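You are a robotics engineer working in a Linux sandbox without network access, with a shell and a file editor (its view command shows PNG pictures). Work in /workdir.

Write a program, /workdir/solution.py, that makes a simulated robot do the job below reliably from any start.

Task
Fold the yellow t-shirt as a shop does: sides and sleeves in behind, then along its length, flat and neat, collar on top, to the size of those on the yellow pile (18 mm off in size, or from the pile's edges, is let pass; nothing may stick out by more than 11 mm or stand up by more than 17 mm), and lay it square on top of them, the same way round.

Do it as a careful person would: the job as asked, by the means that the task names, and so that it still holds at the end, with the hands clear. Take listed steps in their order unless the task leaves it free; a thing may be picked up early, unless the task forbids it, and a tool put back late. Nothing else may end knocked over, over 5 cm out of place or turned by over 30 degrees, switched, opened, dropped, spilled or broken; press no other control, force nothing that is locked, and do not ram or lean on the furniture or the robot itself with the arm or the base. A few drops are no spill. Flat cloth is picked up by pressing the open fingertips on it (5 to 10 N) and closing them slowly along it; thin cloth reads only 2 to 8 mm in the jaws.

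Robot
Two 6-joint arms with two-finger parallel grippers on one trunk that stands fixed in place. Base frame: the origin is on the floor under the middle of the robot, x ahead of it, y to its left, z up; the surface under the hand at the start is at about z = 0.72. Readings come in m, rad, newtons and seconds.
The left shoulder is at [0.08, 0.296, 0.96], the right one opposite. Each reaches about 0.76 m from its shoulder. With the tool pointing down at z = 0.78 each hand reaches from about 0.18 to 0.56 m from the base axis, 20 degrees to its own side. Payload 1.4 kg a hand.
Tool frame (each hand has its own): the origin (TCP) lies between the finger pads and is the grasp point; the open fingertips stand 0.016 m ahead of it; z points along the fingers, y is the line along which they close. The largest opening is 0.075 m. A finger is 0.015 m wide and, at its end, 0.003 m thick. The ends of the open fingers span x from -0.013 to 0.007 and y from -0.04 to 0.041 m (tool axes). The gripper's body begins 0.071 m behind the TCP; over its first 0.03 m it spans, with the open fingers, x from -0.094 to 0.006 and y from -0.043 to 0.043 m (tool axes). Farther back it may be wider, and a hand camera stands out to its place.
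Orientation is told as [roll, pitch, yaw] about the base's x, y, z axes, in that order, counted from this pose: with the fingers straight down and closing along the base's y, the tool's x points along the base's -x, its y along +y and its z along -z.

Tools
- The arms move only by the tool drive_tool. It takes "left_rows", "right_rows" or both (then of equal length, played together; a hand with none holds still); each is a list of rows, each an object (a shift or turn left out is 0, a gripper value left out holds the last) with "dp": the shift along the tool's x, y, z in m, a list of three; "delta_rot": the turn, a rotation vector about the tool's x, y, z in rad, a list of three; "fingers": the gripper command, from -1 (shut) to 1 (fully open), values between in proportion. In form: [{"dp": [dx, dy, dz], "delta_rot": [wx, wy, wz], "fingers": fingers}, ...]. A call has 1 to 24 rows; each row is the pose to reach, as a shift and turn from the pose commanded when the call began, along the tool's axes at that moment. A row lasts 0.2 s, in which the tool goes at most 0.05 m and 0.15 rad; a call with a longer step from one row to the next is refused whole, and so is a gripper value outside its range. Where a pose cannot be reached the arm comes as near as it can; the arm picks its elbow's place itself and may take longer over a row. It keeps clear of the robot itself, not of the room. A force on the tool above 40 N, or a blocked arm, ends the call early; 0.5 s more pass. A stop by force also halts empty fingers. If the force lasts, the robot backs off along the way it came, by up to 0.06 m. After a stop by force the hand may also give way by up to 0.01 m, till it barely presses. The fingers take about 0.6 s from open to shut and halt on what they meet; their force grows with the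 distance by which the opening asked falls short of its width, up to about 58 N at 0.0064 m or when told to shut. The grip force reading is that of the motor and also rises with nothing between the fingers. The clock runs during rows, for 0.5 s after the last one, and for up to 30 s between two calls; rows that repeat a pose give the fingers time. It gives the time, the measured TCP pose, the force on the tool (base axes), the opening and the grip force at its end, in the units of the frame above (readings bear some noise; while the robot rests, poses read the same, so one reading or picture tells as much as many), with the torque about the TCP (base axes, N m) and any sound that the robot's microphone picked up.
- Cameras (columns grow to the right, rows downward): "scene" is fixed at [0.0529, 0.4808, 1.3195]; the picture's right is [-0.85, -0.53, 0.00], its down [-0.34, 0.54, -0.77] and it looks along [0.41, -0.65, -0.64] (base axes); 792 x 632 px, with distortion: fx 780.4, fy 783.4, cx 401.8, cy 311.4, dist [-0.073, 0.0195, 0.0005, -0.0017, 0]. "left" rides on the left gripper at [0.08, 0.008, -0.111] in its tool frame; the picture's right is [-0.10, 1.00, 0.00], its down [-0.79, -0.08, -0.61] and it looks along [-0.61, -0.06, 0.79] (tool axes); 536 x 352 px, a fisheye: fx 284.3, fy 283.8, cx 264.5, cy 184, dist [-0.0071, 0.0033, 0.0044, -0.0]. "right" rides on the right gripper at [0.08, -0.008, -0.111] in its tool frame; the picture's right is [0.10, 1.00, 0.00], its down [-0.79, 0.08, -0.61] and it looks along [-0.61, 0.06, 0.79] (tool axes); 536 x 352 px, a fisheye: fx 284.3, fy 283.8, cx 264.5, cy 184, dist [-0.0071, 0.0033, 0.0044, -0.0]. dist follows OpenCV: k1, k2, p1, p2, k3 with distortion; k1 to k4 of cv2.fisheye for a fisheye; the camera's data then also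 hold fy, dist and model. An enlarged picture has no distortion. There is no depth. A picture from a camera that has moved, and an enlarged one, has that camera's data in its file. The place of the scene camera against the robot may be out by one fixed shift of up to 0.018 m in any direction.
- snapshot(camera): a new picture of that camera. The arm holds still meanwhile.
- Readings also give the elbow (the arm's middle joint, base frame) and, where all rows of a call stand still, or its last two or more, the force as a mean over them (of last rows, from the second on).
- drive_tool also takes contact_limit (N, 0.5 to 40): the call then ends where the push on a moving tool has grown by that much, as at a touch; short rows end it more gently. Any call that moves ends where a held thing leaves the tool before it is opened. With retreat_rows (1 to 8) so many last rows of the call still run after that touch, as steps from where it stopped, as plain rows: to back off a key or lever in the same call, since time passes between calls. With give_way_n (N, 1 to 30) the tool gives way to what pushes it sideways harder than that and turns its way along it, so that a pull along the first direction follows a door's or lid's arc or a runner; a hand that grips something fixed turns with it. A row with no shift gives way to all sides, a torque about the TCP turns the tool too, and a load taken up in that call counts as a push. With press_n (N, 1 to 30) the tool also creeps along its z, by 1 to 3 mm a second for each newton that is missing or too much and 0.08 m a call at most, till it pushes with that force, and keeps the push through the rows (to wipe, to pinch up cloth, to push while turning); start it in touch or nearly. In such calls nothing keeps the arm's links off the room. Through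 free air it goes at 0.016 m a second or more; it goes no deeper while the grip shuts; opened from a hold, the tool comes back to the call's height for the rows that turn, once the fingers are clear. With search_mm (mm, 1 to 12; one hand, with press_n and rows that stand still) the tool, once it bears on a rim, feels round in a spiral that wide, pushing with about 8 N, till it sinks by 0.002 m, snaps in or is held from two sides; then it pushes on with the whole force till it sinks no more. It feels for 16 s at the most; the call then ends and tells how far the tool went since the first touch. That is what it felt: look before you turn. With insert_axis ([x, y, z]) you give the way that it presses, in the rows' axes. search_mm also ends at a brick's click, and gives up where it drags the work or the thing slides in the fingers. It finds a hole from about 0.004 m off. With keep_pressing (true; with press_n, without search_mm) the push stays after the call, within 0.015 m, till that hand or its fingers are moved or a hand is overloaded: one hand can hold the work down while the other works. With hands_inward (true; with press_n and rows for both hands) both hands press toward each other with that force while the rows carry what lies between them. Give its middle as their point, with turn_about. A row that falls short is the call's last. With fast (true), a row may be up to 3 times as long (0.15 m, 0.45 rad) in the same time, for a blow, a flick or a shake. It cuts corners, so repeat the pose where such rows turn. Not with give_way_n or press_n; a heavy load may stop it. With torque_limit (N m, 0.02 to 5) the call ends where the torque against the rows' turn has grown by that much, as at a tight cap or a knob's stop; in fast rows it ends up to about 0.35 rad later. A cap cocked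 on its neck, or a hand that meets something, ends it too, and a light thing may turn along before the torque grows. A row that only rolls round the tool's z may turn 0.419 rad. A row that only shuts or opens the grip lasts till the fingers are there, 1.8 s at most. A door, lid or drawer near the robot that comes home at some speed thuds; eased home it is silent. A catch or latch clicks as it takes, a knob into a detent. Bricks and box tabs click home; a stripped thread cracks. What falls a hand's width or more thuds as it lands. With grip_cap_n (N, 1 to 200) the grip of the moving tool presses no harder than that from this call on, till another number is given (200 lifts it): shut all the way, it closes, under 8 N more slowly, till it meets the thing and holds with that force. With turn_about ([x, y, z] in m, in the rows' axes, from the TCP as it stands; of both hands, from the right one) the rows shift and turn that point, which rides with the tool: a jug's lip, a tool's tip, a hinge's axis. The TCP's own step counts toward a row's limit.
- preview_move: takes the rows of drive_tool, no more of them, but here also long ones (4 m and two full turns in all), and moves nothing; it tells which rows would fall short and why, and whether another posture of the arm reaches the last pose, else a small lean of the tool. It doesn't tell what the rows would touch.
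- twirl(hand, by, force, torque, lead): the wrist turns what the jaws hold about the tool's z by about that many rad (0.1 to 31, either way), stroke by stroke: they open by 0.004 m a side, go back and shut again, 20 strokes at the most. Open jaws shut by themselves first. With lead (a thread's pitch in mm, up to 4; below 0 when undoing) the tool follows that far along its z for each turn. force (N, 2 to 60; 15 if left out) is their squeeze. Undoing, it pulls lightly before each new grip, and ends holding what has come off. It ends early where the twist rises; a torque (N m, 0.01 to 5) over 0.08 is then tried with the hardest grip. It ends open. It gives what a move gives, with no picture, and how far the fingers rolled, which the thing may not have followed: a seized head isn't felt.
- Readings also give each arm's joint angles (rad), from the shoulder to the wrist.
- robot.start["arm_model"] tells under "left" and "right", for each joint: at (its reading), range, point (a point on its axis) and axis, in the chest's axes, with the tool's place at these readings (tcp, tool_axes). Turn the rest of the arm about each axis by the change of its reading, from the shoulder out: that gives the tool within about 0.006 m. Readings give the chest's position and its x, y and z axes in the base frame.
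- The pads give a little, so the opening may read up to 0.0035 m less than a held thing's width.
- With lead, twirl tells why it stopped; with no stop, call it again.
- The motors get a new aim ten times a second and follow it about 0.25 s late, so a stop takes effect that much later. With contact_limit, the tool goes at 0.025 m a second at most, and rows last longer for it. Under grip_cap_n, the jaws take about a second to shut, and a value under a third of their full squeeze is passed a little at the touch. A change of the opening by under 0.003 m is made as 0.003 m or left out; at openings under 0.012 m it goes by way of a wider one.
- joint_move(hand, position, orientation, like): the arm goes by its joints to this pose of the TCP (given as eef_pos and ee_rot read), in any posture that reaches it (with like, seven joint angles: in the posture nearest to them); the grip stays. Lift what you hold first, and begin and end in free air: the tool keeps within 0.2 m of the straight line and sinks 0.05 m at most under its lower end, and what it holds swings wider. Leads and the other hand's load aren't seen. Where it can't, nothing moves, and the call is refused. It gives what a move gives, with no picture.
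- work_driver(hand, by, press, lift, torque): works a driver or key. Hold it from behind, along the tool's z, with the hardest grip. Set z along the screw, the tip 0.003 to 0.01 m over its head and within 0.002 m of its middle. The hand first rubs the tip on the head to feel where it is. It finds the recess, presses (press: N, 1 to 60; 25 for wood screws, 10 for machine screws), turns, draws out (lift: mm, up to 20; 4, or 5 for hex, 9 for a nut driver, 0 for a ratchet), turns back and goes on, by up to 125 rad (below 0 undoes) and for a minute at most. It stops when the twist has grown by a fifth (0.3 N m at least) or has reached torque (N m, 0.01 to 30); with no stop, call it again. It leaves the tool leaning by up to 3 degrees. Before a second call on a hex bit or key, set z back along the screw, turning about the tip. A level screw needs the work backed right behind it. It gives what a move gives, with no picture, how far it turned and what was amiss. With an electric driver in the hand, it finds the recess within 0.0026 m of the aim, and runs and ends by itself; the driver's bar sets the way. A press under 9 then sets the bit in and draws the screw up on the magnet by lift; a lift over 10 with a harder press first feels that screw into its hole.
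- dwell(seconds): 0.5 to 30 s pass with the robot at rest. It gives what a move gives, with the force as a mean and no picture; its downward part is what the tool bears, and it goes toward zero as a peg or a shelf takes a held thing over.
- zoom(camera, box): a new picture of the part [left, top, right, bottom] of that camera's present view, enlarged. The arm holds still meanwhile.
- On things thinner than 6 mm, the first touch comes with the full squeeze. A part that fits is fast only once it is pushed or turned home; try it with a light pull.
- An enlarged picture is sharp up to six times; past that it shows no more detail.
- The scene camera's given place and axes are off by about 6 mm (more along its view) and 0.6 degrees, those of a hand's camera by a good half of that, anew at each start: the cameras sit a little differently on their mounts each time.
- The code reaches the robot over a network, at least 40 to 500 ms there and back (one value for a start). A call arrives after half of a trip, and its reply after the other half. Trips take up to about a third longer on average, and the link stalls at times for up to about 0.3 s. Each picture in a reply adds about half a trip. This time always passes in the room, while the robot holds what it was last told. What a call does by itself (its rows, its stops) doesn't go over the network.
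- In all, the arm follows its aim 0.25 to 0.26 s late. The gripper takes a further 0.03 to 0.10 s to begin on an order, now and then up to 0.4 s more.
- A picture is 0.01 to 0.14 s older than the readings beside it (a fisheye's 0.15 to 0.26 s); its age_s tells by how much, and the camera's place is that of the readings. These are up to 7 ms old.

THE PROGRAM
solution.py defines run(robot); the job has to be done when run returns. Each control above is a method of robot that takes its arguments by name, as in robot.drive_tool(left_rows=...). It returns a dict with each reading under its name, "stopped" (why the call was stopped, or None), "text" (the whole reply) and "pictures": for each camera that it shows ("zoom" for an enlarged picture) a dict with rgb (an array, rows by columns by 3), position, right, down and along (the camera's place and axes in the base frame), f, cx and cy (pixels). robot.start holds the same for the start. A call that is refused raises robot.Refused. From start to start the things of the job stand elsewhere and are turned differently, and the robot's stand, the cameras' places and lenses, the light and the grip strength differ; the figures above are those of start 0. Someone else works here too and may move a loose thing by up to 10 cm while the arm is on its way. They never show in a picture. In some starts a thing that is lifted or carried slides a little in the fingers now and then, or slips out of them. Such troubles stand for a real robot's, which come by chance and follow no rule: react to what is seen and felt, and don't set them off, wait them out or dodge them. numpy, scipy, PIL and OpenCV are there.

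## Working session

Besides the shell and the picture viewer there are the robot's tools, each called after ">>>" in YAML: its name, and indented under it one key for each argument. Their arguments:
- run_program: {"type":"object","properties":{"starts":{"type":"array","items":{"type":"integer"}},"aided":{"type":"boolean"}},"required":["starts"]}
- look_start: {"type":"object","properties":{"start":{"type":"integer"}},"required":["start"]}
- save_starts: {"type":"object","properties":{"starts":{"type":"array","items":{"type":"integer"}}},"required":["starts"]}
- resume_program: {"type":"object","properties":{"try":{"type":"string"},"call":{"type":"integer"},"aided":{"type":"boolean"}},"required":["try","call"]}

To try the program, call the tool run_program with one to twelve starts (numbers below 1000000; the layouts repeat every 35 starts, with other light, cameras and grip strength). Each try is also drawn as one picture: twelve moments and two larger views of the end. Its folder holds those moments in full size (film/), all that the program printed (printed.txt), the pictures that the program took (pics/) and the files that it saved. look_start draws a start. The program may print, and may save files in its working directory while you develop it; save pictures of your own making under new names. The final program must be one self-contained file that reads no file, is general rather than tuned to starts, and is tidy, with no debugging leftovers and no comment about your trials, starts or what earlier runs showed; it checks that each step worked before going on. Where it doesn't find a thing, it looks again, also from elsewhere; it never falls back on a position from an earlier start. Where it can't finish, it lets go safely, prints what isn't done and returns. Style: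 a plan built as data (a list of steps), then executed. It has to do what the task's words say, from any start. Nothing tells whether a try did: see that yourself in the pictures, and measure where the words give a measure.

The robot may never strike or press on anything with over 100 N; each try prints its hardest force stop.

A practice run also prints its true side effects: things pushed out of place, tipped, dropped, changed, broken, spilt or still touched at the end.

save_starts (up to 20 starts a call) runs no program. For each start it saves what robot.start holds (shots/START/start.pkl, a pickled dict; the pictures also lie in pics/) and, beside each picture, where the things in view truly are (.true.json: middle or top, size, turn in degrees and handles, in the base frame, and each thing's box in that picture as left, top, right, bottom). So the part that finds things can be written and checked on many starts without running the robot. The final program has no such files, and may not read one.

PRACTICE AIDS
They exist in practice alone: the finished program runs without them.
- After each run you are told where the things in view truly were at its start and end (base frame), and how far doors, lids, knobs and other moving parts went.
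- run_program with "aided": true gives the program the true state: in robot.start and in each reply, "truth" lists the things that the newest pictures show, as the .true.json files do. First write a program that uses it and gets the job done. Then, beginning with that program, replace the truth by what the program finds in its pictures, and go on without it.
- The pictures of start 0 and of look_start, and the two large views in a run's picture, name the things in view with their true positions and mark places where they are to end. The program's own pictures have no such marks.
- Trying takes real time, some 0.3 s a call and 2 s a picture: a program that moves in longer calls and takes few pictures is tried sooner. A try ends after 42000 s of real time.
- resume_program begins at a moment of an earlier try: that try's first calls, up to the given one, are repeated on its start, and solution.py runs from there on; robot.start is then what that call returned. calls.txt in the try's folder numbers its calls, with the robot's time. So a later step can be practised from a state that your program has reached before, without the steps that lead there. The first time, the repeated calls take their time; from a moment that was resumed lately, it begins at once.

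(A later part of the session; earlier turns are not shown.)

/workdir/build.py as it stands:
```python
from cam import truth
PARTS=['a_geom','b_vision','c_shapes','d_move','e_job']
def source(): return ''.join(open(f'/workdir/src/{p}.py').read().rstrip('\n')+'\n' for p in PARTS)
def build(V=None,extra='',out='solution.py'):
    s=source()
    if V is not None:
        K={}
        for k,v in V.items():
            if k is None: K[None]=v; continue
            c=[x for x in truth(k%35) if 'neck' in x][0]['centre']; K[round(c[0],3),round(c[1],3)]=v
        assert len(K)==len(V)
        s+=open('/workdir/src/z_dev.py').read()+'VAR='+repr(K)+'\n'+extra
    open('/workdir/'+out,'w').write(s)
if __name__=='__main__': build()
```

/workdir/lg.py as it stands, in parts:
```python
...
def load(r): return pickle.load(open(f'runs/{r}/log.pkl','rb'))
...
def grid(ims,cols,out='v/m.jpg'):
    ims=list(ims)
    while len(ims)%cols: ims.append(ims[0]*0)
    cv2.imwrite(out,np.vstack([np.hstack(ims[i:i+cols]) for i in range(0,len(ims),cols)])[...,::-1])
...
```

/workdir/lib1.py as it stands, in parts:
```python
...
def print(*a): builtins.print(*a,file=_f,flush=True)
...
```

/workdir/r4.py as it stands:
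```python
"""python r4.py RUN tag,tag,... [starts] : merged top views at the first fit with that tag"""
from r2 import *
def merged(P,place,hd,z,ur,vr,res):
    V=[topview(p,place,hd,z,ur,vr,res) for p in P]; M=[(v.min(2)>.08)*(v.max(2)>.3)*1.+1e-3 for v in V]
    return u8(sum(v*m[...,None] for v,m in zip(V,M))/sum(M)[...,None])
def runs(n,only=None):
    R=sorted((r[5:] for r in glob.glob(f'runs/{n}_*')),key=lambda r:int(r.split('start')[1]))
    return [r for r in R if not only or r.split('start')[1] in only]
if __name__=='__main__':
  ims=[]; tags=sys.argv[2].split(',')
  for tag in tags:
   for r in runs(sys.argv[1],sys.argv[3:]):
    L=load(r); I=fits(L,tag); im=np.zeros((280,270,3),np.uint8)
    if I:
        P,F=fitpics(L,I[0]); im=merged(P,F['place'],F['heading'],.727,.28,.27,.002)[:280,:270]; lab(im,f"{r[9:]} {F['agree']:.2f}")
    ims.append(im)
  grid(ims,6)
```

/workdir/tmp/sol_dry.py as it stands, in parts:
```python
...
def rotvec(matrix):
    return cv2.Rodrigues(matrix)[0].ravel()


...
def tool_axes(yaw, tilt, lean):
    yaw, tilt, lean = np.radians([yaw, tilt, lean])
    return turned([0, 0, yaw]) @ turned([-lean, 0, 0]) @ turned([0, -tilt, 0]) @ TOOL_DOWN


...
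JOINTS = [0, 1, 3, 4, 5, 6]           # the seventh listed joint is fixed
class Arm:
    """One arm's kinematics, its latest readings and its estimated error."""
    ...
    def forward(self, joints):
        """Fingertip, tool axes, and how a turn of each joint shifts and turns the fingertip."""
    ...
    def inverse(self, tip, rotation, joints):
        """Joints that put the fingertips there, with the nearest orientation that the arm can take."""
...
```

View /workdir/v/a.jpg

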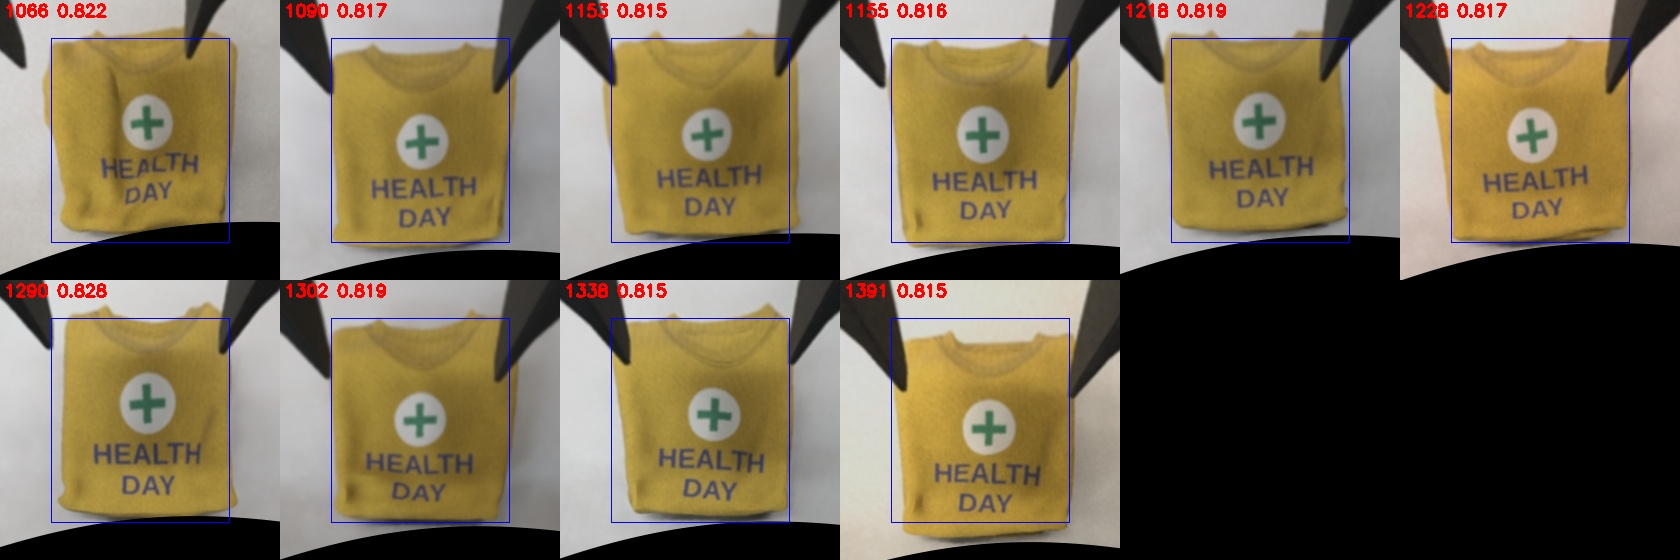

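```bash
cd /workdir; grep -n -B9 -A22 "TROUBLE" runs/036_start1155/log.txt | grep -v TRUTH | cut -c1-210; for s in 1066 1290; do echo ==== $s; awk '/fold_onto_pile/{f=1} f' runs/036_start$s/log.txt | grep -v TRUTH | cut -c1-160 | head -36; done; python r4.py 036 sides_are_in,strip_is_ahead; cp v/m.jpg v/c.jpg
```

```text
101-  FIT 52 PILE [ 0.3393 -0.3452] -3.2 [] 51 0.98 cpu 0.01
102-53 fetch_pile/slide/move/follow 3 t=82.8 real=1984 
103-      r [ 0.3332 -0.348   0.8475] off [-1.3  0.4 -0.5] F [-3.1, 0.7, 1.0] 0.0748
104-54 fetch_pile/slide/press/move/follow 5 t=84.4 real=1990 
105-      r [ 0.3368 -0.3477  0.7787] off [2.3 0.7 0.7] F [0.7, -0.2, 4.8] 0.0748
106-55 fetch_pile/slide/press 4 t=85.7 real=2008 
107-      r [ 0.338  -0.3477  0.7762] off [ 3.4  0.7 -1.8] F [0.3, -0.4, 5.9] 0.0748
108-56 fetch_pile/slide/follow 10 t=86.3 real=2015 stopped in row 1 (right hand): the force on the tool passed its limit at 40 N (the readings are from after the stop); the commanded pose is now the measured on
109-      r [ 0.3384 -0.3476  0.778 ] off [ -33.3 -148.     1.8] F [0.6, -1.3, 5.0] 0.0748
110:TROUBLE a move was stopped: stopped in row 1 (right hand): the force on the tool passed its limit at 40 N (the readings are from after the stop); the commanded pose is now the measured one
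111-  ORI left let_go/release/follow/<genexpr>/_aims 10 [  0.3    0.29   1.03 -15.     0.     0.  ]
112-57 let_go/release/follow 6 t=88.2 real=2034 
113-      l [0.3031 0.2916 1.0302] off [-0.7 -2.2 -0.8] F [-1.8, 0.7, -1.6] 0.0396
114-      r [ 0.3359 -0.3474  0.84  ] off [-2.5  0.2 -3. ] F [-1.4, -0.3, -0.5] 0.0398
115-58 fetch_pile/find_pile/find/move/follow 7 t=90.1 real=2041 
116-      r [ 0.2857 -0.3445  0.9632] off [1.1 0.9 0.2] F [0.6, 0.2, -1.1] 0.0748
117-  FIT 59 PILE [ 0.3336 -0.3473] -3.1 [] 62 1.0 cpu 0.01
118-60 fetch_pile/move/follow 6 t=92.0 real=2049 
119-      r [ 0.3135 -0.3474  0.8694] off [-0.2 -1.2  1.4] F [-0.1, -0.7, 1.5] 0.0748
120-  FIT 61 PILE [ 0.3379 -0.3467] -3.2 [] 51 0.96 cpu 0.01
121-62 fetch_pile/slide/move/follow 3 t=93.4 real=2057 
122-      r [ 0.3333 -0.3474  0.8474] off [-0.3 -0.1 -0.6] F [-3.2, -0.1, 0.0] 0.0748
123-63 fetch_pile/slide/press/move/follow 5 t=95.0 real=2065 
124-      r [ 0.335  -0.3468  0.7795] off [1.4 0.5 1.5] F [0.1, -0.6, 1.9] 0.0748
125-64 fetch_pile/slide/press 4 t=96.3 real=2078 
126-      r [ 0.3352 -0.3472  0.7756] off [ 1.6  0.1 -2.4] F [-0.8, -1.2, 9.9] 0.0748
127-65 fetch_pile/slide/follow 10 t=98.9 real=2108 
128-      r [ 0.3593 -0.2085  0.7775] off [-10.6  -8.3   1.9] F [-2.3, -4.0, 10.2] 0.0744
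129-66 fetch_pile/slide/move/follow 5 t=100.5 real=2121 
130-      r [ 0.3682 -0.2023  0.8418] off [ 9.   6.2 -5.7] F [-0.5, -1.3, -2.0] 0.0748
131-67 pile_is_near/find_pile/find/move/follow 7 t=102.4 real=2129 
132-      r [ 0.3161 -0.2046  0.9628] off [-0.5 -2.4 -0.2] F [-0.7, 0.3, -1.8] 0.0748
==== 1066
61 fold_onto_pile/move/follow 22 t=95.4 real=1925 
      l [ 0.3331 -0.1324  0.9115] off [-0.5 -1.   3.5] F [3.0, -4.6, 0.9] 0.0597
      r [ 0.3242 -0.3002  0.91  ] off [-1.6  1.   2. ] F [-2.2, 0.7, -0.5] 0.0597
  FIT 63 PILE [ 0.3426 -0.2074] -3.5 [] 94 0.94 cpu 0.02
64 fold_onto_pile/move/follow 15 t=99.4 real=1941 
      l [0.4241 0.2097 0.8616] off [ 1.5 -1.4 -1.4] F [-4.0, 0.0, -0.5] 0.0597
      r [0.42   0.0413 0.8657] off [0.9 0.1 2.7] F [-2.3, -2.9, 0.4] 0.0597
  FIT 66 STRIP [0.4265 0.1221] -2.5 [ 12   8   0   0  -3   4  -5  -2  -4   3  -2 -14   0   1] 199 0.99 cpu 0.03
67 fold_onto_pile/move/follow 6 t=101.6 real=1950 
      l [0.4214 0.1897 0.7738] off [2.1 0.9 0.8] F [1.9, 0.5, 0.0] 0.0597
      r [0.4154 0.0516 0.7731] off [ 0.9 -2.3  0.1] F [0.3, -0.8, 1.6] 0.0597
68 fold_onto_pile/pinch/pinch/press/move/follow 4 t=103.1 real=1971 
      l [0.4187 0.1892 0.7338] off [-0.6  0.3  0.8] F [0.4, -0.2, 1.3] 0.0597
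      r [0.4144 0.0555 0.7342] off [-0.2  1.6  1.2] F [0.0, -0.4, 1.1] 0.0597
70 fold_onto_pile/pinch/pinch/press 4 t=104.7 real=2041 
      l [0.418  0.1883 0.7309] off [-1.3 -0.5 -2.1] F [-3.0, 2.3, 14.4] 0.0597
      r [0.4152 0.0582 0.7267] off [ 0.7  4.2 -6.3] F [-2.4, -3.6, 14.1] 0.0597
72 fold_onto_pile/pinch/pinch 2 t=115.5 real=3117 
      l [0.4226 0.1878 0.731 ] off [ 3.3 -1.  -2. ] F [0.9, 3.7, 13.5] 0.0063
      r [0.4181 0.0627 0.7268] off [ 3.5  8.8 -6.2] F [-1.4, -4.5, 13.5] 0.0065
74 fold_onto_pile/carry/carry/follow 4 t=117.1 real=3312 
      l [0.414  0.1888 0.797 ] off [-5.3 -0.  -6. ] F [3.9, -1.6, -1.6] 0.0061
      r [0.4085 0.0496 0.7914] off [ -6.   -4.3 -11.6] F [1.4, 2.0, -2.4] 0.0063
76 fold_onto_pile/carry/carry/follow 22 t=122.4 real=3579 
      l [ 0.4767 -0.1508  1.0628] off [-2.4  2.4 -0.2] F [-4.6, 4.2, -2.9] 0.0051
      r [ 0.4701 -0.2891  1.0588] off [-0.8 -1.2 -4.2] F [-3.0, 3.1, -1.7] 0.0051
78 fold_onto_pile/carry/carry/follow 10 t=125.2 real=3742 
      l [ 0.3543 -0.1451  0.8999] off [ 5.9  0.  -1.1] F [0.2, -0.4, -1.3] 0.0051
      r [ 0.3446 -0.2818  0.9036] off [ 4.5 -1.9  2.6] F [0.9, 0.4, -1.0] 0.0051
  ORI right fold_onto_pile/carry/carry/follow/<genexpr>/_aims 9 [ 0.23 -0.27  0.79 86.46 27.07 24.  ]
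80 fold_onto_pile/carry/carry/follow 10 t=127.8 real=3931 
      l [ 0.2489 -0.1425  0.804 ] off [ 8.3 -4.  10. ] F [1.5, 0.7, 2.1] 0.0051
      r [ 0.2469 -0.2738  0.8015] off [14.6 -0.6  7.5] F [1.0, -0.8, 0.7] 0.0051
    >> right hand out of reach, approached as far as the arm can: row 9 (row 9: the arm would meet the robot's body; short by 0.007 m and 0.035 rad)
82 fold_onto_pile/release/follow 5 t=129.8 real=4018 
      l [ 0.2351 -0.1396  0.8624] off [-1.8  2.2 -6.6] F [0.1, 4.2, -0.8] 0.0401
==== 1290
61 fold_onto_pile/move/follow 21 t=95.5 real=1909 
      l [ 0.3731 -0.1301  0.9064] off [ 1.6  2.2 -1.6] F [-3.4, 4.2, -1.4] 0.0595
      r [ 0.3699 -0.3021  0.9093] off [-0.3  0.2  1.3] F [-1.2, 0.7, -0.5] 0.0596
  FIT 63 PILE [ 0.404  -0.2074] -0.4 [] 95 0.93 cpu 0.02
64 fold_onto_pile/move/follow 14 t=99.2 real=1925 
      l [0.452  0.1924 0.8622] off [ 0.3 -1.7 -0.8] F [1.1, -0.7, 0.6] 0.0595
      r [0.4388 0.0261 0.8644] off [-0.9  1.6  1.4] F [-3.5, -2.4, -0.5] 0.0596
  FIT 66 STRIP [0.4449 0.1157] -3.3 [ 1  9 -2  3 -1  1 -1  0 -4 -7  4 -7  2  1] 193 0.99 cpu 0.02
67 fold_onto_pile/move/follow 6 t=101.5 real=1938 
      l [0.4409 0.1847 0.7732] off [-0.5  0.4  0.2] F [-0.2, -0.2, 1.7] 0.0595
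      r [0.4313 0.0479 0.7721] off [-2.1 -1.6 -0.9] F [4.3, 4.2, -1.9] 0.0596
68 fold_onto_pile/pinch/pinch/press/move/follow 4 t=102.8 real=1957 
      l [0.4416 0.1848 0.7339] off [0.3 0.5 0.9] F [0.4, 0.5, 1.8] 0.0595
      r [0.4345 0.0493 0.7347] off [ 1.1 -0.3  1.7] F [-0.5, -0.4, 1.2] 0.0596
70 fold_onto_pile/pinch/pinch/press 4 t=104.3 real=2023 
      l [0.4413 0.184  0.7253] off [-0.1 -0.3 -7.7] F [-3.8, 1.4, 14.2] 0.0595
      r [0.4346 0.0507 0.7246] off [ 1.3  1.2 -8.4] F [-4.2, -3.2, 12.4] 0.0596
72 fold_onto_pile/pinch/pinch 2 t=110.8 real=2492 
      l [0.446  0.1801 0.7256] off [ 4.6 -4.2 -7.4] F [-1.3, 1.4, 14.1] 0.0062
      r [0.4396 0.0581 0.7243] off [ 6.2  8.6 -8.7] F [-3.2, -1.9, 14.2] 0.0064
74 fold_onto_pile/carry/carry/follow 4 t=112.4 real=2619 
      l [0.4353 0.1838 0.7943] off [-6.  -0.5 -8.7] F [3.7, -0.4, -2.5] 0.0055
      r [0.4285 0.0467 0.7933] off [-4.9 -2.9 -9.7] F [4.4, 4.2, -1.3] 0.0063
76 fold_onto_pile/carry/carry/follow 20 t=117.3 real=3240 
      l [ 0.5343 -0.147   1.0623] off [-3.2 -1.2 -0.7] F [-4.9, 3.4, -4.0] 0.0052
      r [ 0.5335 -0.2796  1.0658] off [-3.   1.3  2.8] F [-2.9, 3.3, -2.2] 0.0062
78 fold_onto_pile/carry/carry/follow 10 t=120.1 real=3423 
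      l [ 0.4103 -0.1469  0.9006] off [ 3.9 -1.9 -0.4] F [2.3, -4.7, -0.9] 0.0052
      r [ 0.4094 -0.2778  0.9002] off [ 3.9  2.1 -0.8] F [3.0, -0.8, -0.8] 0.0062
80 fold_onto_pile/carry/carry/follow 10 t=122.8 real=3588 
      l [ 0.3038 -0.1473  0.7993] off [ 5.3 -3.2  5.3] F [0.3, 2.0, 1.6] 0.0052
      r [ 0.3045 -0.2823  0.7967] off [ 7.  -3.2  2.7] F [1.9, -0.4, 0.4] 0.0062
82 fold_onto_pile/release/follow 5 t=124.9 real=3732 
      l [ 0.2887 -0.1435  0.8576] off [-3.   3.7 -6.7] F [0.1, 0.6, -1.1] 0.0402
      r [ 0.2886 -0.282   0.8603] off [-3.9  0.3 -1.4] F [0.0, 1.0, -2.5] 0.04
83 fold_onto_pile/move/follow 19 t=129.3 real=3753 
```

View /workdir/v/b.jpg

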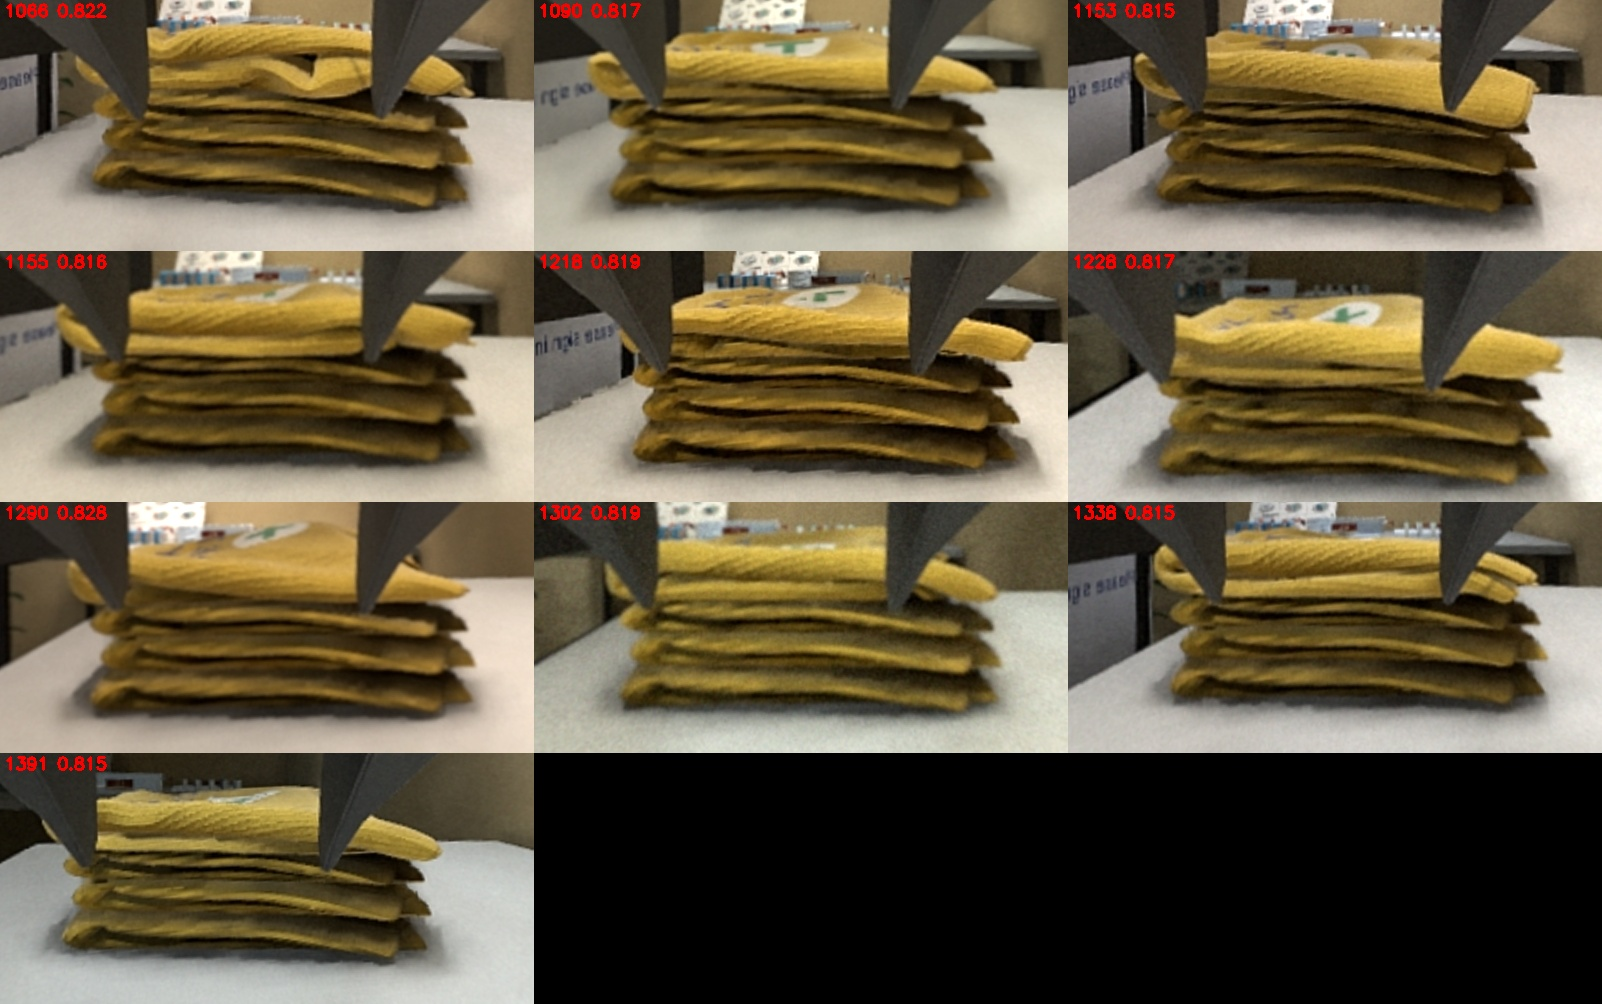

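View /workdir/v/c.jpg

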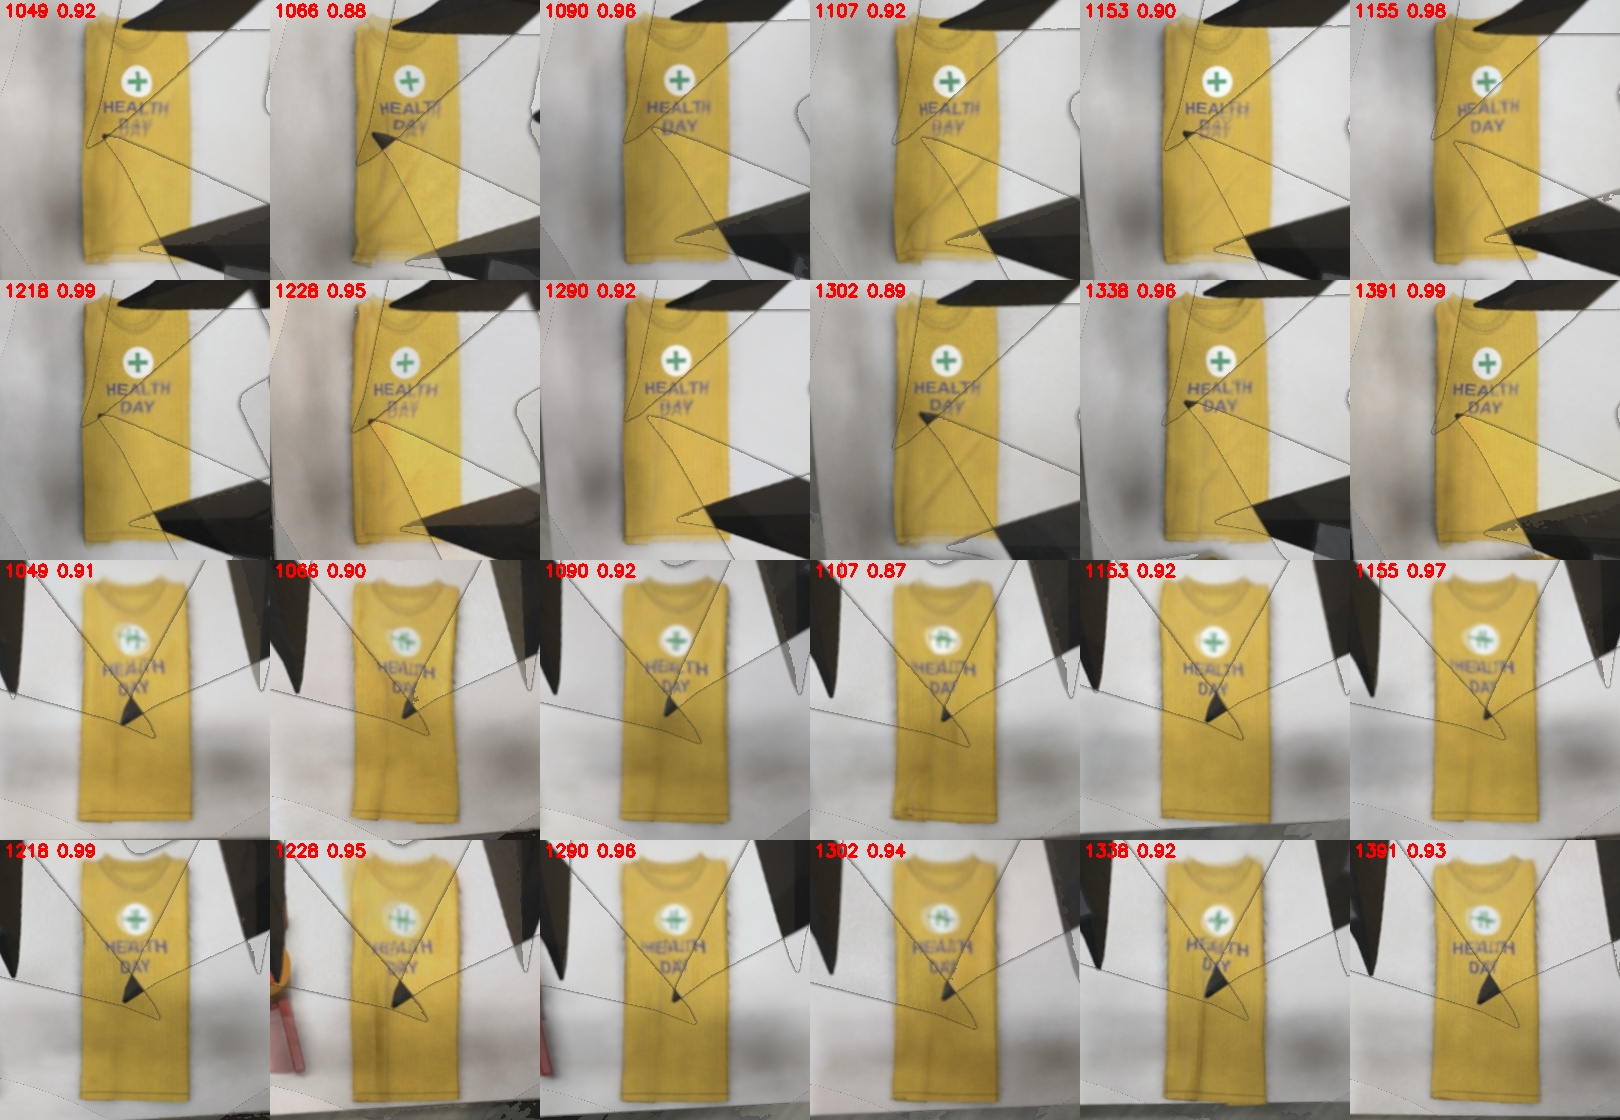

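```bash
cd /workdir; cat > r35.py <<'EOF'
"""scene pictures during the last fold"""
from r4 import *
ims=[]
for r in runs(sys.argv[1],sys.argv[2:]):
    L=load(r); n=0
    for d in L:
        if d.get('after','').startswith('fold_onto_pile') and 'scene' in d['pictures'] and 'press' not in d['after']:
            im=np.ascontiguousarray(d['pictures']['scene']['rgb']); 
            if 1<=n<=4: ims.append(lab(cv2.resize(im[120:632,0:620],(434,358),interpolation=cv2.INTER_AREA),f"{r[9:]} {n}"))
            n+=1
grid(ims,4)
EOF
python r35.py 036 1066 1290 1302; cat > r36.py <<'EOF'
import numpy as np,pickle
from build import source
exec(source())
st=pickle.load(open('shots/0/start.pkl','rb'))
a=Arm('right',st); print(np.array(st['arm_model']['right']['range'])[JOINTS]); print(a.points.round(3),a.zero_tip.round(3))
for lim in(.72,.5,.3):
  a.limits[2,0]=lim
  for y in(-.21,-.3,-.4):
    o=[]
    for x in np.arange(.48,.6,.015):
        j=a.joints; R=tool_axes(-5,0,0)
        for _ in range(3): j=a.inverse(np.r_[x,y,.742],R,j)
        t,R2,_=a.forward(j); o.append((round(x,3).item(),round(np.degrees(np.linalg.norm(rotvec(R2@R.T))))))
    print(lim,y,o)
EOF
python r36.py
```

```text
[[-2.58309  3.01942]
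 [-1.53589  2.05949]
 [ 0.03491  3.05433]
 [-1.53589  1.53589]
 [ 0.03491  3.10669]
 [-2.05949  2.05949]]
[[ 0.06  -0.3    0.919]
 [ 0.077 -0.289  0.96 ]
 [ 0.153 -0.24   1.208]
 [ 0.362 -0.103  1.173]
 [ 0.395 -0.081  1.099]
 [ 0.362 -0.103  1.064]] [ 0.318 -0.101  0.917]
0.72 -0.21 [(0.48, 0), (0.495, 0), (0.51, 0), (0.525, 0), (0.54, 2), (0.555, 6), (0.57, 9), (0.585, 12)]
0.72 -0.3 [(0.48, 0), (0.495, 0), (0.51, 0), (0.525, 0), (0.54, 1), (0.555, 4), (0.57, 8), (0.585, 11)]
0.72 -0.4 [(0.48, 0), (0.495, 0), (0.51, 0), (0.525, 0), (0.54, 3), (0.555, 6), (0.57, 10), (0.585, 13)]
0.5 -0.21 [(0.48, 0), (0.495, 0), (0.51, 0), (0.525, 0), (0.54, 0), (0.555, 3), (0.57, 7), (0.585, 10)]
0.5 -0.3 [(0.48, 0), (0.495, 0), (0.51, 0), (0.525, 0), (0.54, 0), (0.555, 2), (0.57, 5), (0.585, 9)]
0.5 -0.4 [(0.48, 0), (0.495, 0), (0.51, 0), (0.525, 0), (0.54, 1), (0.555, 4), (0.57, 7), (0.585, 11)]
0.3 -0.21 [(0.48, 0), (0.495, 0), (0.51, 0), (0.525, 0), (0.54, 0), (0.555, 3), (0.57, 6), (0.585, 9)]
0.3 -0.3 [(0.48, 0), (0.495, 0), (0.51, 0), (0.525, 0), (0.54, 0), (0.555, 1), (0.57, 4), (0.585, 8)]
0.3 -0.4 [(0.48, 0), (0.495, 0), (0.51, 0), (0.525, 0), (0.54, 0), (0.555, 3), (0.57, 6), (0.585, 10)]
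```

View /workdir/v/m.jpg

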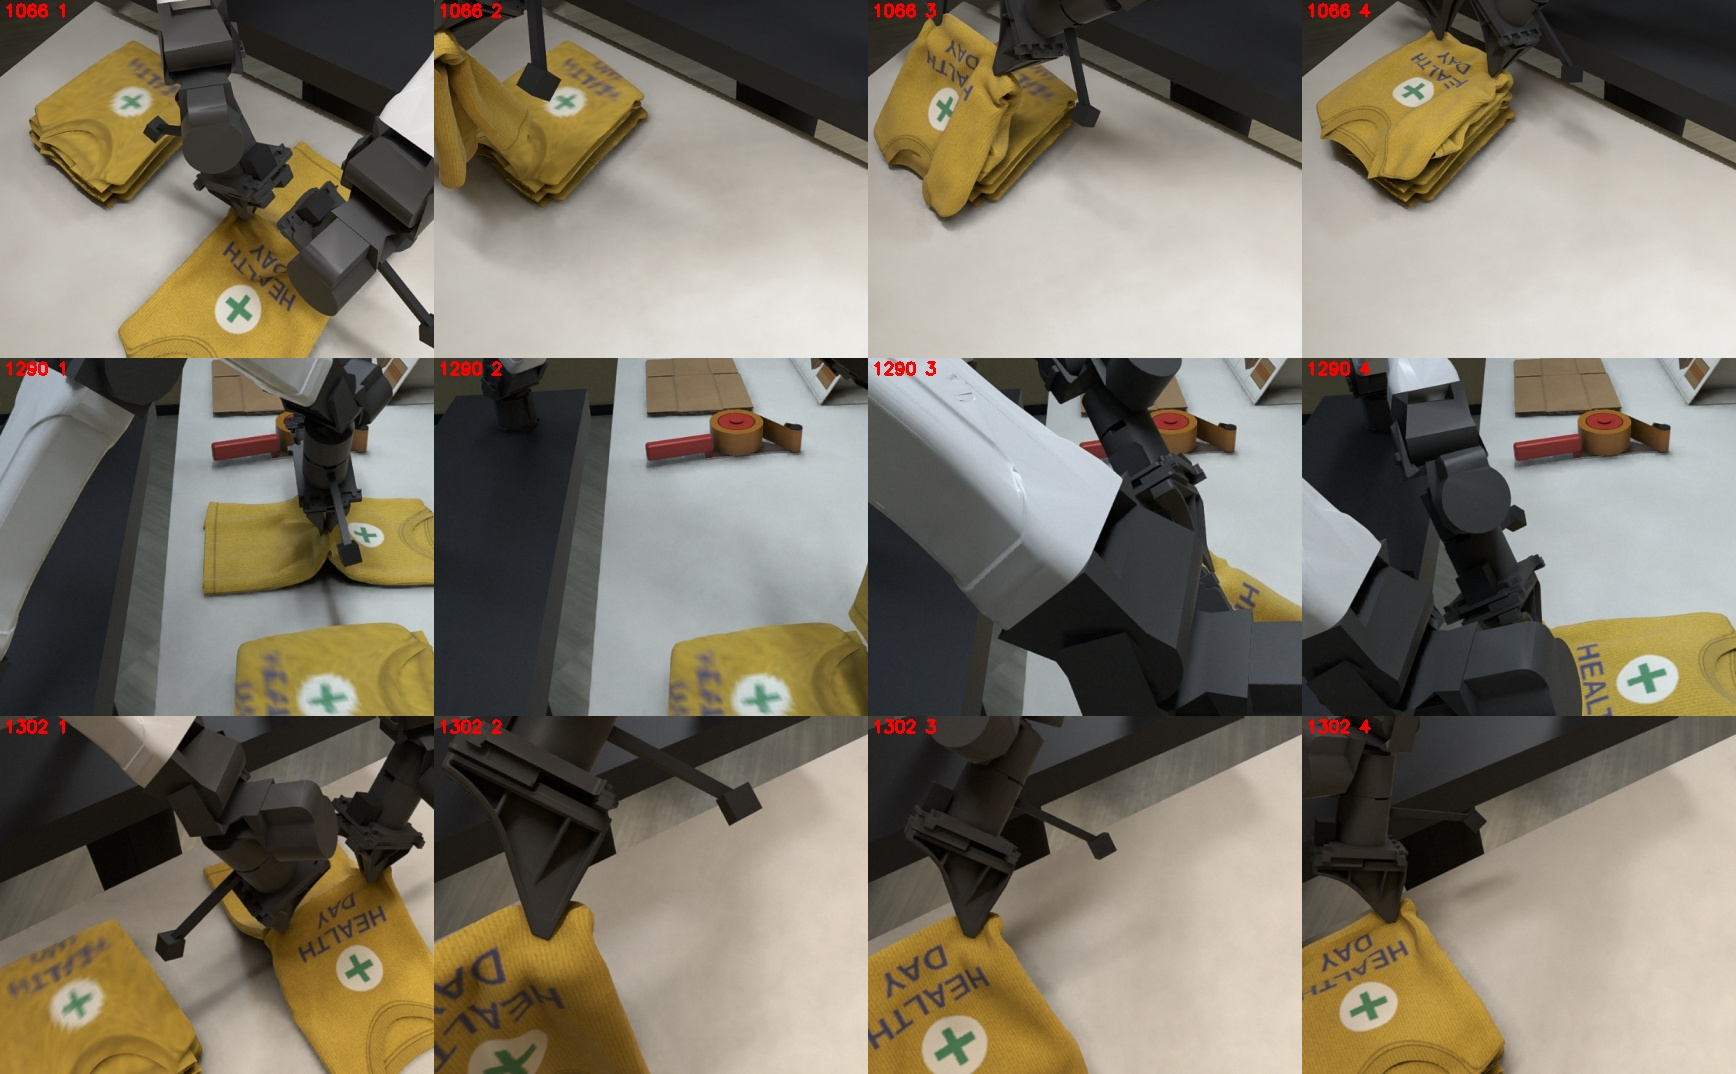

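```bash
cd /workdir; grep -H "TROUBLE" runs/02[4-9]*/log.txt runs/03*/log.txt | cut -c1-170 | grep -v "036_start1049\|036_start1107\|035_" | head -60; echo; grep -H ">>" runs/028*/log.txt runs/030*/log.txt runs/034*/log.txt runs/036*/log.txt | grep -v "036_start1049\|036_start1107" | cut -c1-230 | head -30; grep -l "does not get" runs/*/log.txt
```

```text
runs/024_start13/log.txt:TROUBLE the left hand does not get where it should
runs/024_start13/log.txt:TROUBLE the shirt is not to be seen as it should lie
runs/024_start13/log.txt:TROUBLE the shirt is not to be seen as it should lie
runs/024_start13/log.txt:TROUBLE the pile is not to be seen as it should lie
runs/024_start16/log.txt:TROUBLE a move was stopped: stopped in row 6 (left hand): the held thing left the tool; the commanded pose is now the measured one
runs/024_start16/log.txt:TROUBLE the right hand does not hold the cloth
runs/024_start16/log.txt:TROUBLE the pile is not to be seen as it should lie
runs/024_start16/log.txt:TROUBLE the right hand does not get where it should
runs/024_start16/log.txt:TROUBLE the right hand does not get where it should
runs/024_start3/log.txt:TROUBLE the pile is not to be seen as it should lie
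runs/024_start30/log.txt:TROUBLE a move was stopped: stopped in row 6 (left hand): the force on the tool passed its limit at 40 N (the readings are from after the stop); 
runs/024_start30/log.txt:TROUBLE the right hand does not get where it should
runs/024_start34/log.txt:TROUBLE the pile is not to be seen as it should lie
runs/024_start4/log.txt:TROUBLE the pile is not to be seen as it should lie
runs/024_start5/log.txt:TROUBLE the left hand does not get where it should
runs/024_start5/log.txt:TROUBLE the shirt is not to be seen as it should lie
runs/024_start5/log.txt:TROUBLE the shirt is not to be seen as it should lie
runs/024_start5/log.txt:TROUBLE the pile is not to be seen as it should lie
runs/024_start8/log.txt:TROUBLE the pile is not to be seen as it should lie
runs/024_start9/log.txt:TROUBLE the pile is not to be seen as it should lie
runs/024_start9/log.txt:TROUBLE the pile is not to be seen as it should lie
runs/027_start16/log.txt:TROUBLE the right hand does not get where it should
runs/027_start16/log.txt:TROUBLE the right hand does not get where it should
runs/027_start29/log.txt:TROUBLE the right hand does not hold the cloth
runs/027_start5/log.txt:TROUBLE the right hand does not get where it should
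runs/027_start9/log.txt:TROUBLE the pile is not back in its place
runs/028_start5/log.txt:TROUBLE the pile is not back in its place
runs/028_start5/log.txt:TROUBLE the pile is not back in its place
runs/028_start5/log.txt:TROUBLE the pile is not back in its place
runs/030_start648/log.txt:TROUBLE the right hand does not get where it should
runs/030_start648/log.txt:TROUBLE the pile is not back in its place
runs/031_start13/log.txt:TROUBLE the right hand does not get where it should
runs/031_start16/log.txt:TROUBLE the left hand does not get where it should
runs/031_start16/log.txt:TROUBLE the left hand does not get where it should
runs/031_start16/log.txt:TROUBLE the left hand does not get where it should
runs/031_start5/log.txt:TROUBLE the right hand does not get where it should
runs/031_start7/log.txt:TROUBLE the left hand does not get where it should
runs/032_start13/log.txt:TROUBLE the left hand does not get where it should
runs/032_start7/log.txt:TROUBLE the left hand does not get where it should
runs/033_start648/log.txt:TROUBLE the right hand does not get where it should
runs/033_start648/log.txt:TROUBLE the right hand does not get where it should
runs/033_start648/log.txt:TROUBLE the right hand does not get where it should
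runs/034_start648/log.txt:TROUBLE the strip does not lie straight ahead
runs/036_start1155/log.txt:TROUBLE a move was stopped: stopped in row 1 (right hand): the force on the tool passed its limit at 40 N (the readings are from after the stop

runs/036_start1066/log.txt:    >> right hand out of reach, approached as far as the arm can: row 9 (row 9: the arm would meet the robot's body; short by 0.007 m and 0.035 rad)
runs/017_start1/log.txt
runs/017_start44/log.txt
runs/017_start7/log.txt
runs/021_start7/log.txt
runs/023_start34/log.txt
runs/024_start13/log.txt
runs/024_start16/log.txt
runs/024_start30/log.txt
runs/024_start5/log.txt
runs/027_start16/log.txt
runs/027_start5/log.txt
runs/030_start648/log.txt
runs/031_start13/log.txt
runs/031_start16/log.txt
runs/031_start5/log.txt
runs/031_start7/log.txt
runs/032_start13/log.txt
runs/032_start7/log.txt
runs/033_start648/log.txt
runs/036_start1049/log.txt
runs/036_start1107/log.txt
```

```bash
cd /workdir; for f in runs/024_start13 runs/024_start5 runs/027_start16 runs/027_start5 runs/030_start648 runs/031_start5 runs/032_start7; do echo == $f; grep -m1 -B6 -A3 "does not get" $f/log.txt | grep -v "TRUTH\|FIT" | cut -c1-190; done; python - <<'EOF'
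from r4 import *
L=load('036_start1049'); print(L[91].keys()); print(L[91]['text'])
EOF
```

```text
== runs/024_start13
      r [ 0.3482 -0.314   0.7916] off [-0.9  1.3  4.9] F [-0.8, 0.2, 2.1] 0.0043
    >> left hand out of reach, approached as far as the arm can: row 5 (row 5: the arm would meet the robot's body; short by 0.003 m and 0.0 rad)
109 lay_on_pile/put_down/follow 9 t=154.4 real=4758 
      l [ 0.32   -0.1816  0.8071] off [ 23.8 -57.5 -74. ] F [0.2, -1.1, 5.3] 0.0091
      r [ 0.349  -0.3198  0.7901] off [ -6.2  42.4 -91. ] F [0.7, 1.0, 0.8] 0.0103
    >> left hand out of reach, approached as far as the arm can: row 1 (row 1: the arm would meet the robot's body; short by 0.025 m and 0.052 rad)
TROUBLE the left hand does not get where it should
112 let_go/move/follow 6 t=156.6 real=4906 
      l [ 0.318  -0.1831  0.8031] off [-2.  -1.5 -4. ] F [-1.8, 2.6, 5.8] 0.0091
      r [ 0.3499 -0.3208  0.7884] off [ 0.9 -1.  -1.7] F [1.7, 0.3, -0.4] 0.0103
== runs/024_start5
      r [ 0.344  -0.3179  0.7874] off [-0.2  0.8  0.7] F [0.0, -0.4, 1.2] 0.0042
    >> left hand out of reach, approached as far as the arm can: row 6 (row 6: the arm would meet the robot's body; short by 0.005 m and 0.0 rad)
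108 lay_on_pile/put_down/follow 9 t=158.2 real=5129 
      l [ 0.3092 -0.1738  0.8035] off [ 19.9 -55.4 -77.6] F [-0.8, 3.2, 5.6] 0.0103
      r [ 0.3449 -0.3245  0.7894] off [ -5.5  41.  -91.7] F [-1.6, 2.1, 0.9] 0.0102
    >> left hand out of reach, approached as far as the arm can: row 1 (row 1: the arm would meet the robot's body; short by 0.022 m and 0.052 rad)
TROUBLE the left hand does not get where it should
111 let_go/move/follow 6 t=160.6 real=5325 
      l [ 0.3096 -0.1727  0.7972] off [ 0.4  1.1 -6.3] F [-1.9, 4.5, 5.5] 0.0099
      r [ 0.3447 -0.3246  0.79  ] off [-0.2 -0.1  0.5] F [2.5, -1.8, 0.0] 0.0102
== runs/027_start16
95 return_pile/push_pile/move/follow 20 t=148.8 real=3262 
      r [ 0.4023 -0.1047  0.8712] off [0.  0.3 1.2] F [0.1, -0.1, 0.7] 0.075
96 return_pile/push_pile/move/follow 8 t=151.1 real=3343 
      r [ 0.4031 -0.107   0.7308] off [ 0.8 -2.   1.8] F [-3.4, -3.3, 2.8] 0.075
97 return_pile/push_pile/follow 11 t=153.9 real=3477 
      r [ 0.3982 -0.1787  0.7211] off [25.  48.1 -7.9] F [2.8, 17.2, 18.8] 0.0747
TROUBLE the right hand does not get where it should
99 let_go/release/follow 6 t=156.0 real=3564 
      l [0.3206 0.3002 1.023 ] off [ 0.7  1.1 -2.1] F [2.2, 0.7, 0.8] 0.0399
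      r [ 0.3784 -0.2121  0.787 ] off [-19.8 -33.4   0.9] F [0.4, -0.7, -1.9] 0.0396
== runs/027_start5
      r [ 0.4707 -0.0894  0.8709] off [-0.2 -0.9  0.9] F [4.4, 2.6, 0.9] 0.075
  ORI right return_pile/push_pile/move/follow/<genexpr>/_aims 13 [  0.47  -0.09   0.87  74.72 -15.     0.  ]
96 return_pile/push_pile/move/follow 8 t=162.5 real=3637 
      r [ 0.4721 -0.0887  0.7302] off [ 1.3 -0.1  1.2] F [4.6, 1.6, -1.5] 0.075
97 return_pile/push_pile/follow 14 t=166.0 real=3729 
      r [ 0.4024 -0.1953  0.7273] off [17.4 24.9 -1.7] F [3.0, 11.5, 14.3] 0.0746
TROUBLE the right hand does not get where it should
99 let_go/release/follow 5 t=167.9 real=3782 
      l [0.3206 0.3003 1.0235] off [ 1.1  0.7 -0.5] F [1.0, -0.2, -0.1] 0.0396
      r [ 0.3872 -0.2116  0.7912] off [-15.2 -16.3  -1.1] F [-0.6, -0.7, -2.4] 0.0396
== runs/030_start648
      r [ 0.444  -0.049   0.8665] off [17.5 16.8 -3.5] F [-0.1, -1.0, -1.4] 0.0746
  ORI right return_pile/push_pile/move/follow/<genexpr>/_aims 11 [ 4.400e-01 -5.000e-02  8.600e-01  8.624e+01 -1.500e+01  0.000e+00]
93 return_pile/push_pile/move/follow 7 t=179.6 real=4181 
      r [ 0.3974 -0.0918  0.7365] off [-29.  -26.    3.5] F [1.3, 1.6, -2.3] 0.0746
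94 return_pile/push_pile/move/follow 2 t=180.8 real=4192 
      r [ 0.3699 -0.115   0.7409] off [-56.5 -49.3   7.9] F [3.6, 3.8, -3.3] 0.0746
TROUBLE the right hand does not get where it should
95 let_go/release/follow 6 t=182.9 real=4233 
      l [0.3211 0.2997 1.025 ] off [ 0.8 -0.6 -0. ] F [-1.6, 0.1, -2.7] 0.0401
      r [ 0.3694 -0.1164  0.8065] off [-0.5 -1.4  0.6] F [-0.2, -0.4, -1.2] 0.0396
== runs/031_start5
    >> left hand out of reach, approached as far as the arm can: row 19 (row 19: the arm would meet the other arm; short by 0.001 m and 0.07 rad)
    >> right hand out of reach, approached as far as the arm can: row 19 (row 19: the arm would meet the other arm; short by 0.013 m and 0.052 rad)
    >> the right forearm leant on something, up to 8 N
27 turn_strip/turn/slide/follow/follow 2 t=65.1 real=197 
      r [0.3284 0.08   0.7561] off [  9.8 -66.1  -2.3] F [5.3, 6.4, -1.3] 0.0748
    >> the right forearm leant on something, up to 8 N
TROUBLE the right hand does not get where it should
PREV turn_strip/turn/slide/move/follow every row is in reach
28 turn_strip/turn/slide/move/follow/follow 6 t=67.1 real=204 
      l [0.5596 0.1703 0.8263] off [-1.1  0.9 -1.6] F [7.0, -2.4, 0.3] 0.075
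== runs/032_start7
      l [0.5603 0.1797 0.7761] off [  0.5  -0.6 -50.9] F [-1.0, 0.1, -1.1] 0.0747
      r [0.3241 0.1399 0.7626] off [ -0.9  -1.6 -64.3] F [1.1, 2.2, -1.4] 0.0751
    >> right hand out of reach, approached as far as the arm can: row 2 (row 2: the arm would meet the other arm; short by 0.015 m and 0.0 rad)
28 turn_strip/turn/slide/move/follow/follow 3 t=67.6 real=187 
      l [0.5609 0.1796 0.7567] off [  1.1  -0.8 -70.3] F [-0.9, 0.4, 0.5] 0.0747
    >> left hand out of reach, approached as far as the arm can: row 2 (row 2: the arm would meet the other arm; short by 0.016 m and 0.0 rad)
TROUBLE the left hand does not get where it should
PREV strip_is_ahead/find_shirt/find/move/follow every row is in reach
29 strip_is_ahead/find_shirt/find/move/follow/follow 15 t=71.4 real=195 
      l [0.3019 0.2967 0.9636] off [ 1.9  1.7 -1.4] F [-3.8, -1.0, -1.3] 0.0747
dict_keys(['stopped', 'text', 'clock', 'left_eef_pos', 'left_ee_rot', 'left_force', 'left_torque', 'left_opening', 'left_grip_force', 'left_joint angles', 'left_elbow', 'right_eef_pos', 'right_ee_rot', 'right_force', 'right_torque', 'right_opening', 'right_grip_force', 'right_joint angles', 'right_elbow', "left joints allow a turn about the tool's z of", "right joints allow a turn about the tool's z of", 'chest position', 'chest axes', 'stops so far', 'stopped in row 4 (right hand)', 'truth', 'pictures', 'right hand out of reach, approached as far as the arm can', 'tag', 'args', 'left_tip', 'left_aim', 'right_tip', 'right_aim'])
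clock: 151.1
left_eef_pos: [0.2686, -0.0968, 0.8279]
left_ee_rot: [0.382, -0.415, -2.007]
left_force: [0.5, 0.1, -3.3]
left_torque: [-0.05, -0.01, -0.03]
left_opening: 0.0398
left_grip_force: 0.0
left_joint angles: [1.138, 0.475, 0.0, 1.95, 0.162, 1.525, -0.775]
left_elbow: [0.119, 0.1721, 1.195]
right_eef_pos: [0.2259, -0.2528, 0.8132]
right_ee_rot: [-0.325, -0.429, 1.487]
right_force: [0.9, -0.1, 0.4]
right_torque: [0.0, -0.02, -0.01]
right_opening: 0.04
right_grip_force: 0.0
right_joint angles: [0.23, -0.614, 0.0, 2.988, 0.309, 1.29, -1.121]
right_elbow: [-0.0692, -0.33, 1.1762]
right hand out of reach, approached as far as the arm can: row 4 (row 4: the arm would meet the robot's body; short by 0.022 m and 0.07 rad)
left joints allow a turn about the tool's z of: [0.524, -2.967]
right joints allow a turn about the tool's z of: [0.873, 0.0]
chest position: [0.0, 0.0001, 0.96]
chest axes: [[1.0, 0.0, 0.0], [0.0, 1.0, 0.0], [0.0, 0.0, 1.0]]
stops so far: 2, the hardest at 40 N
```

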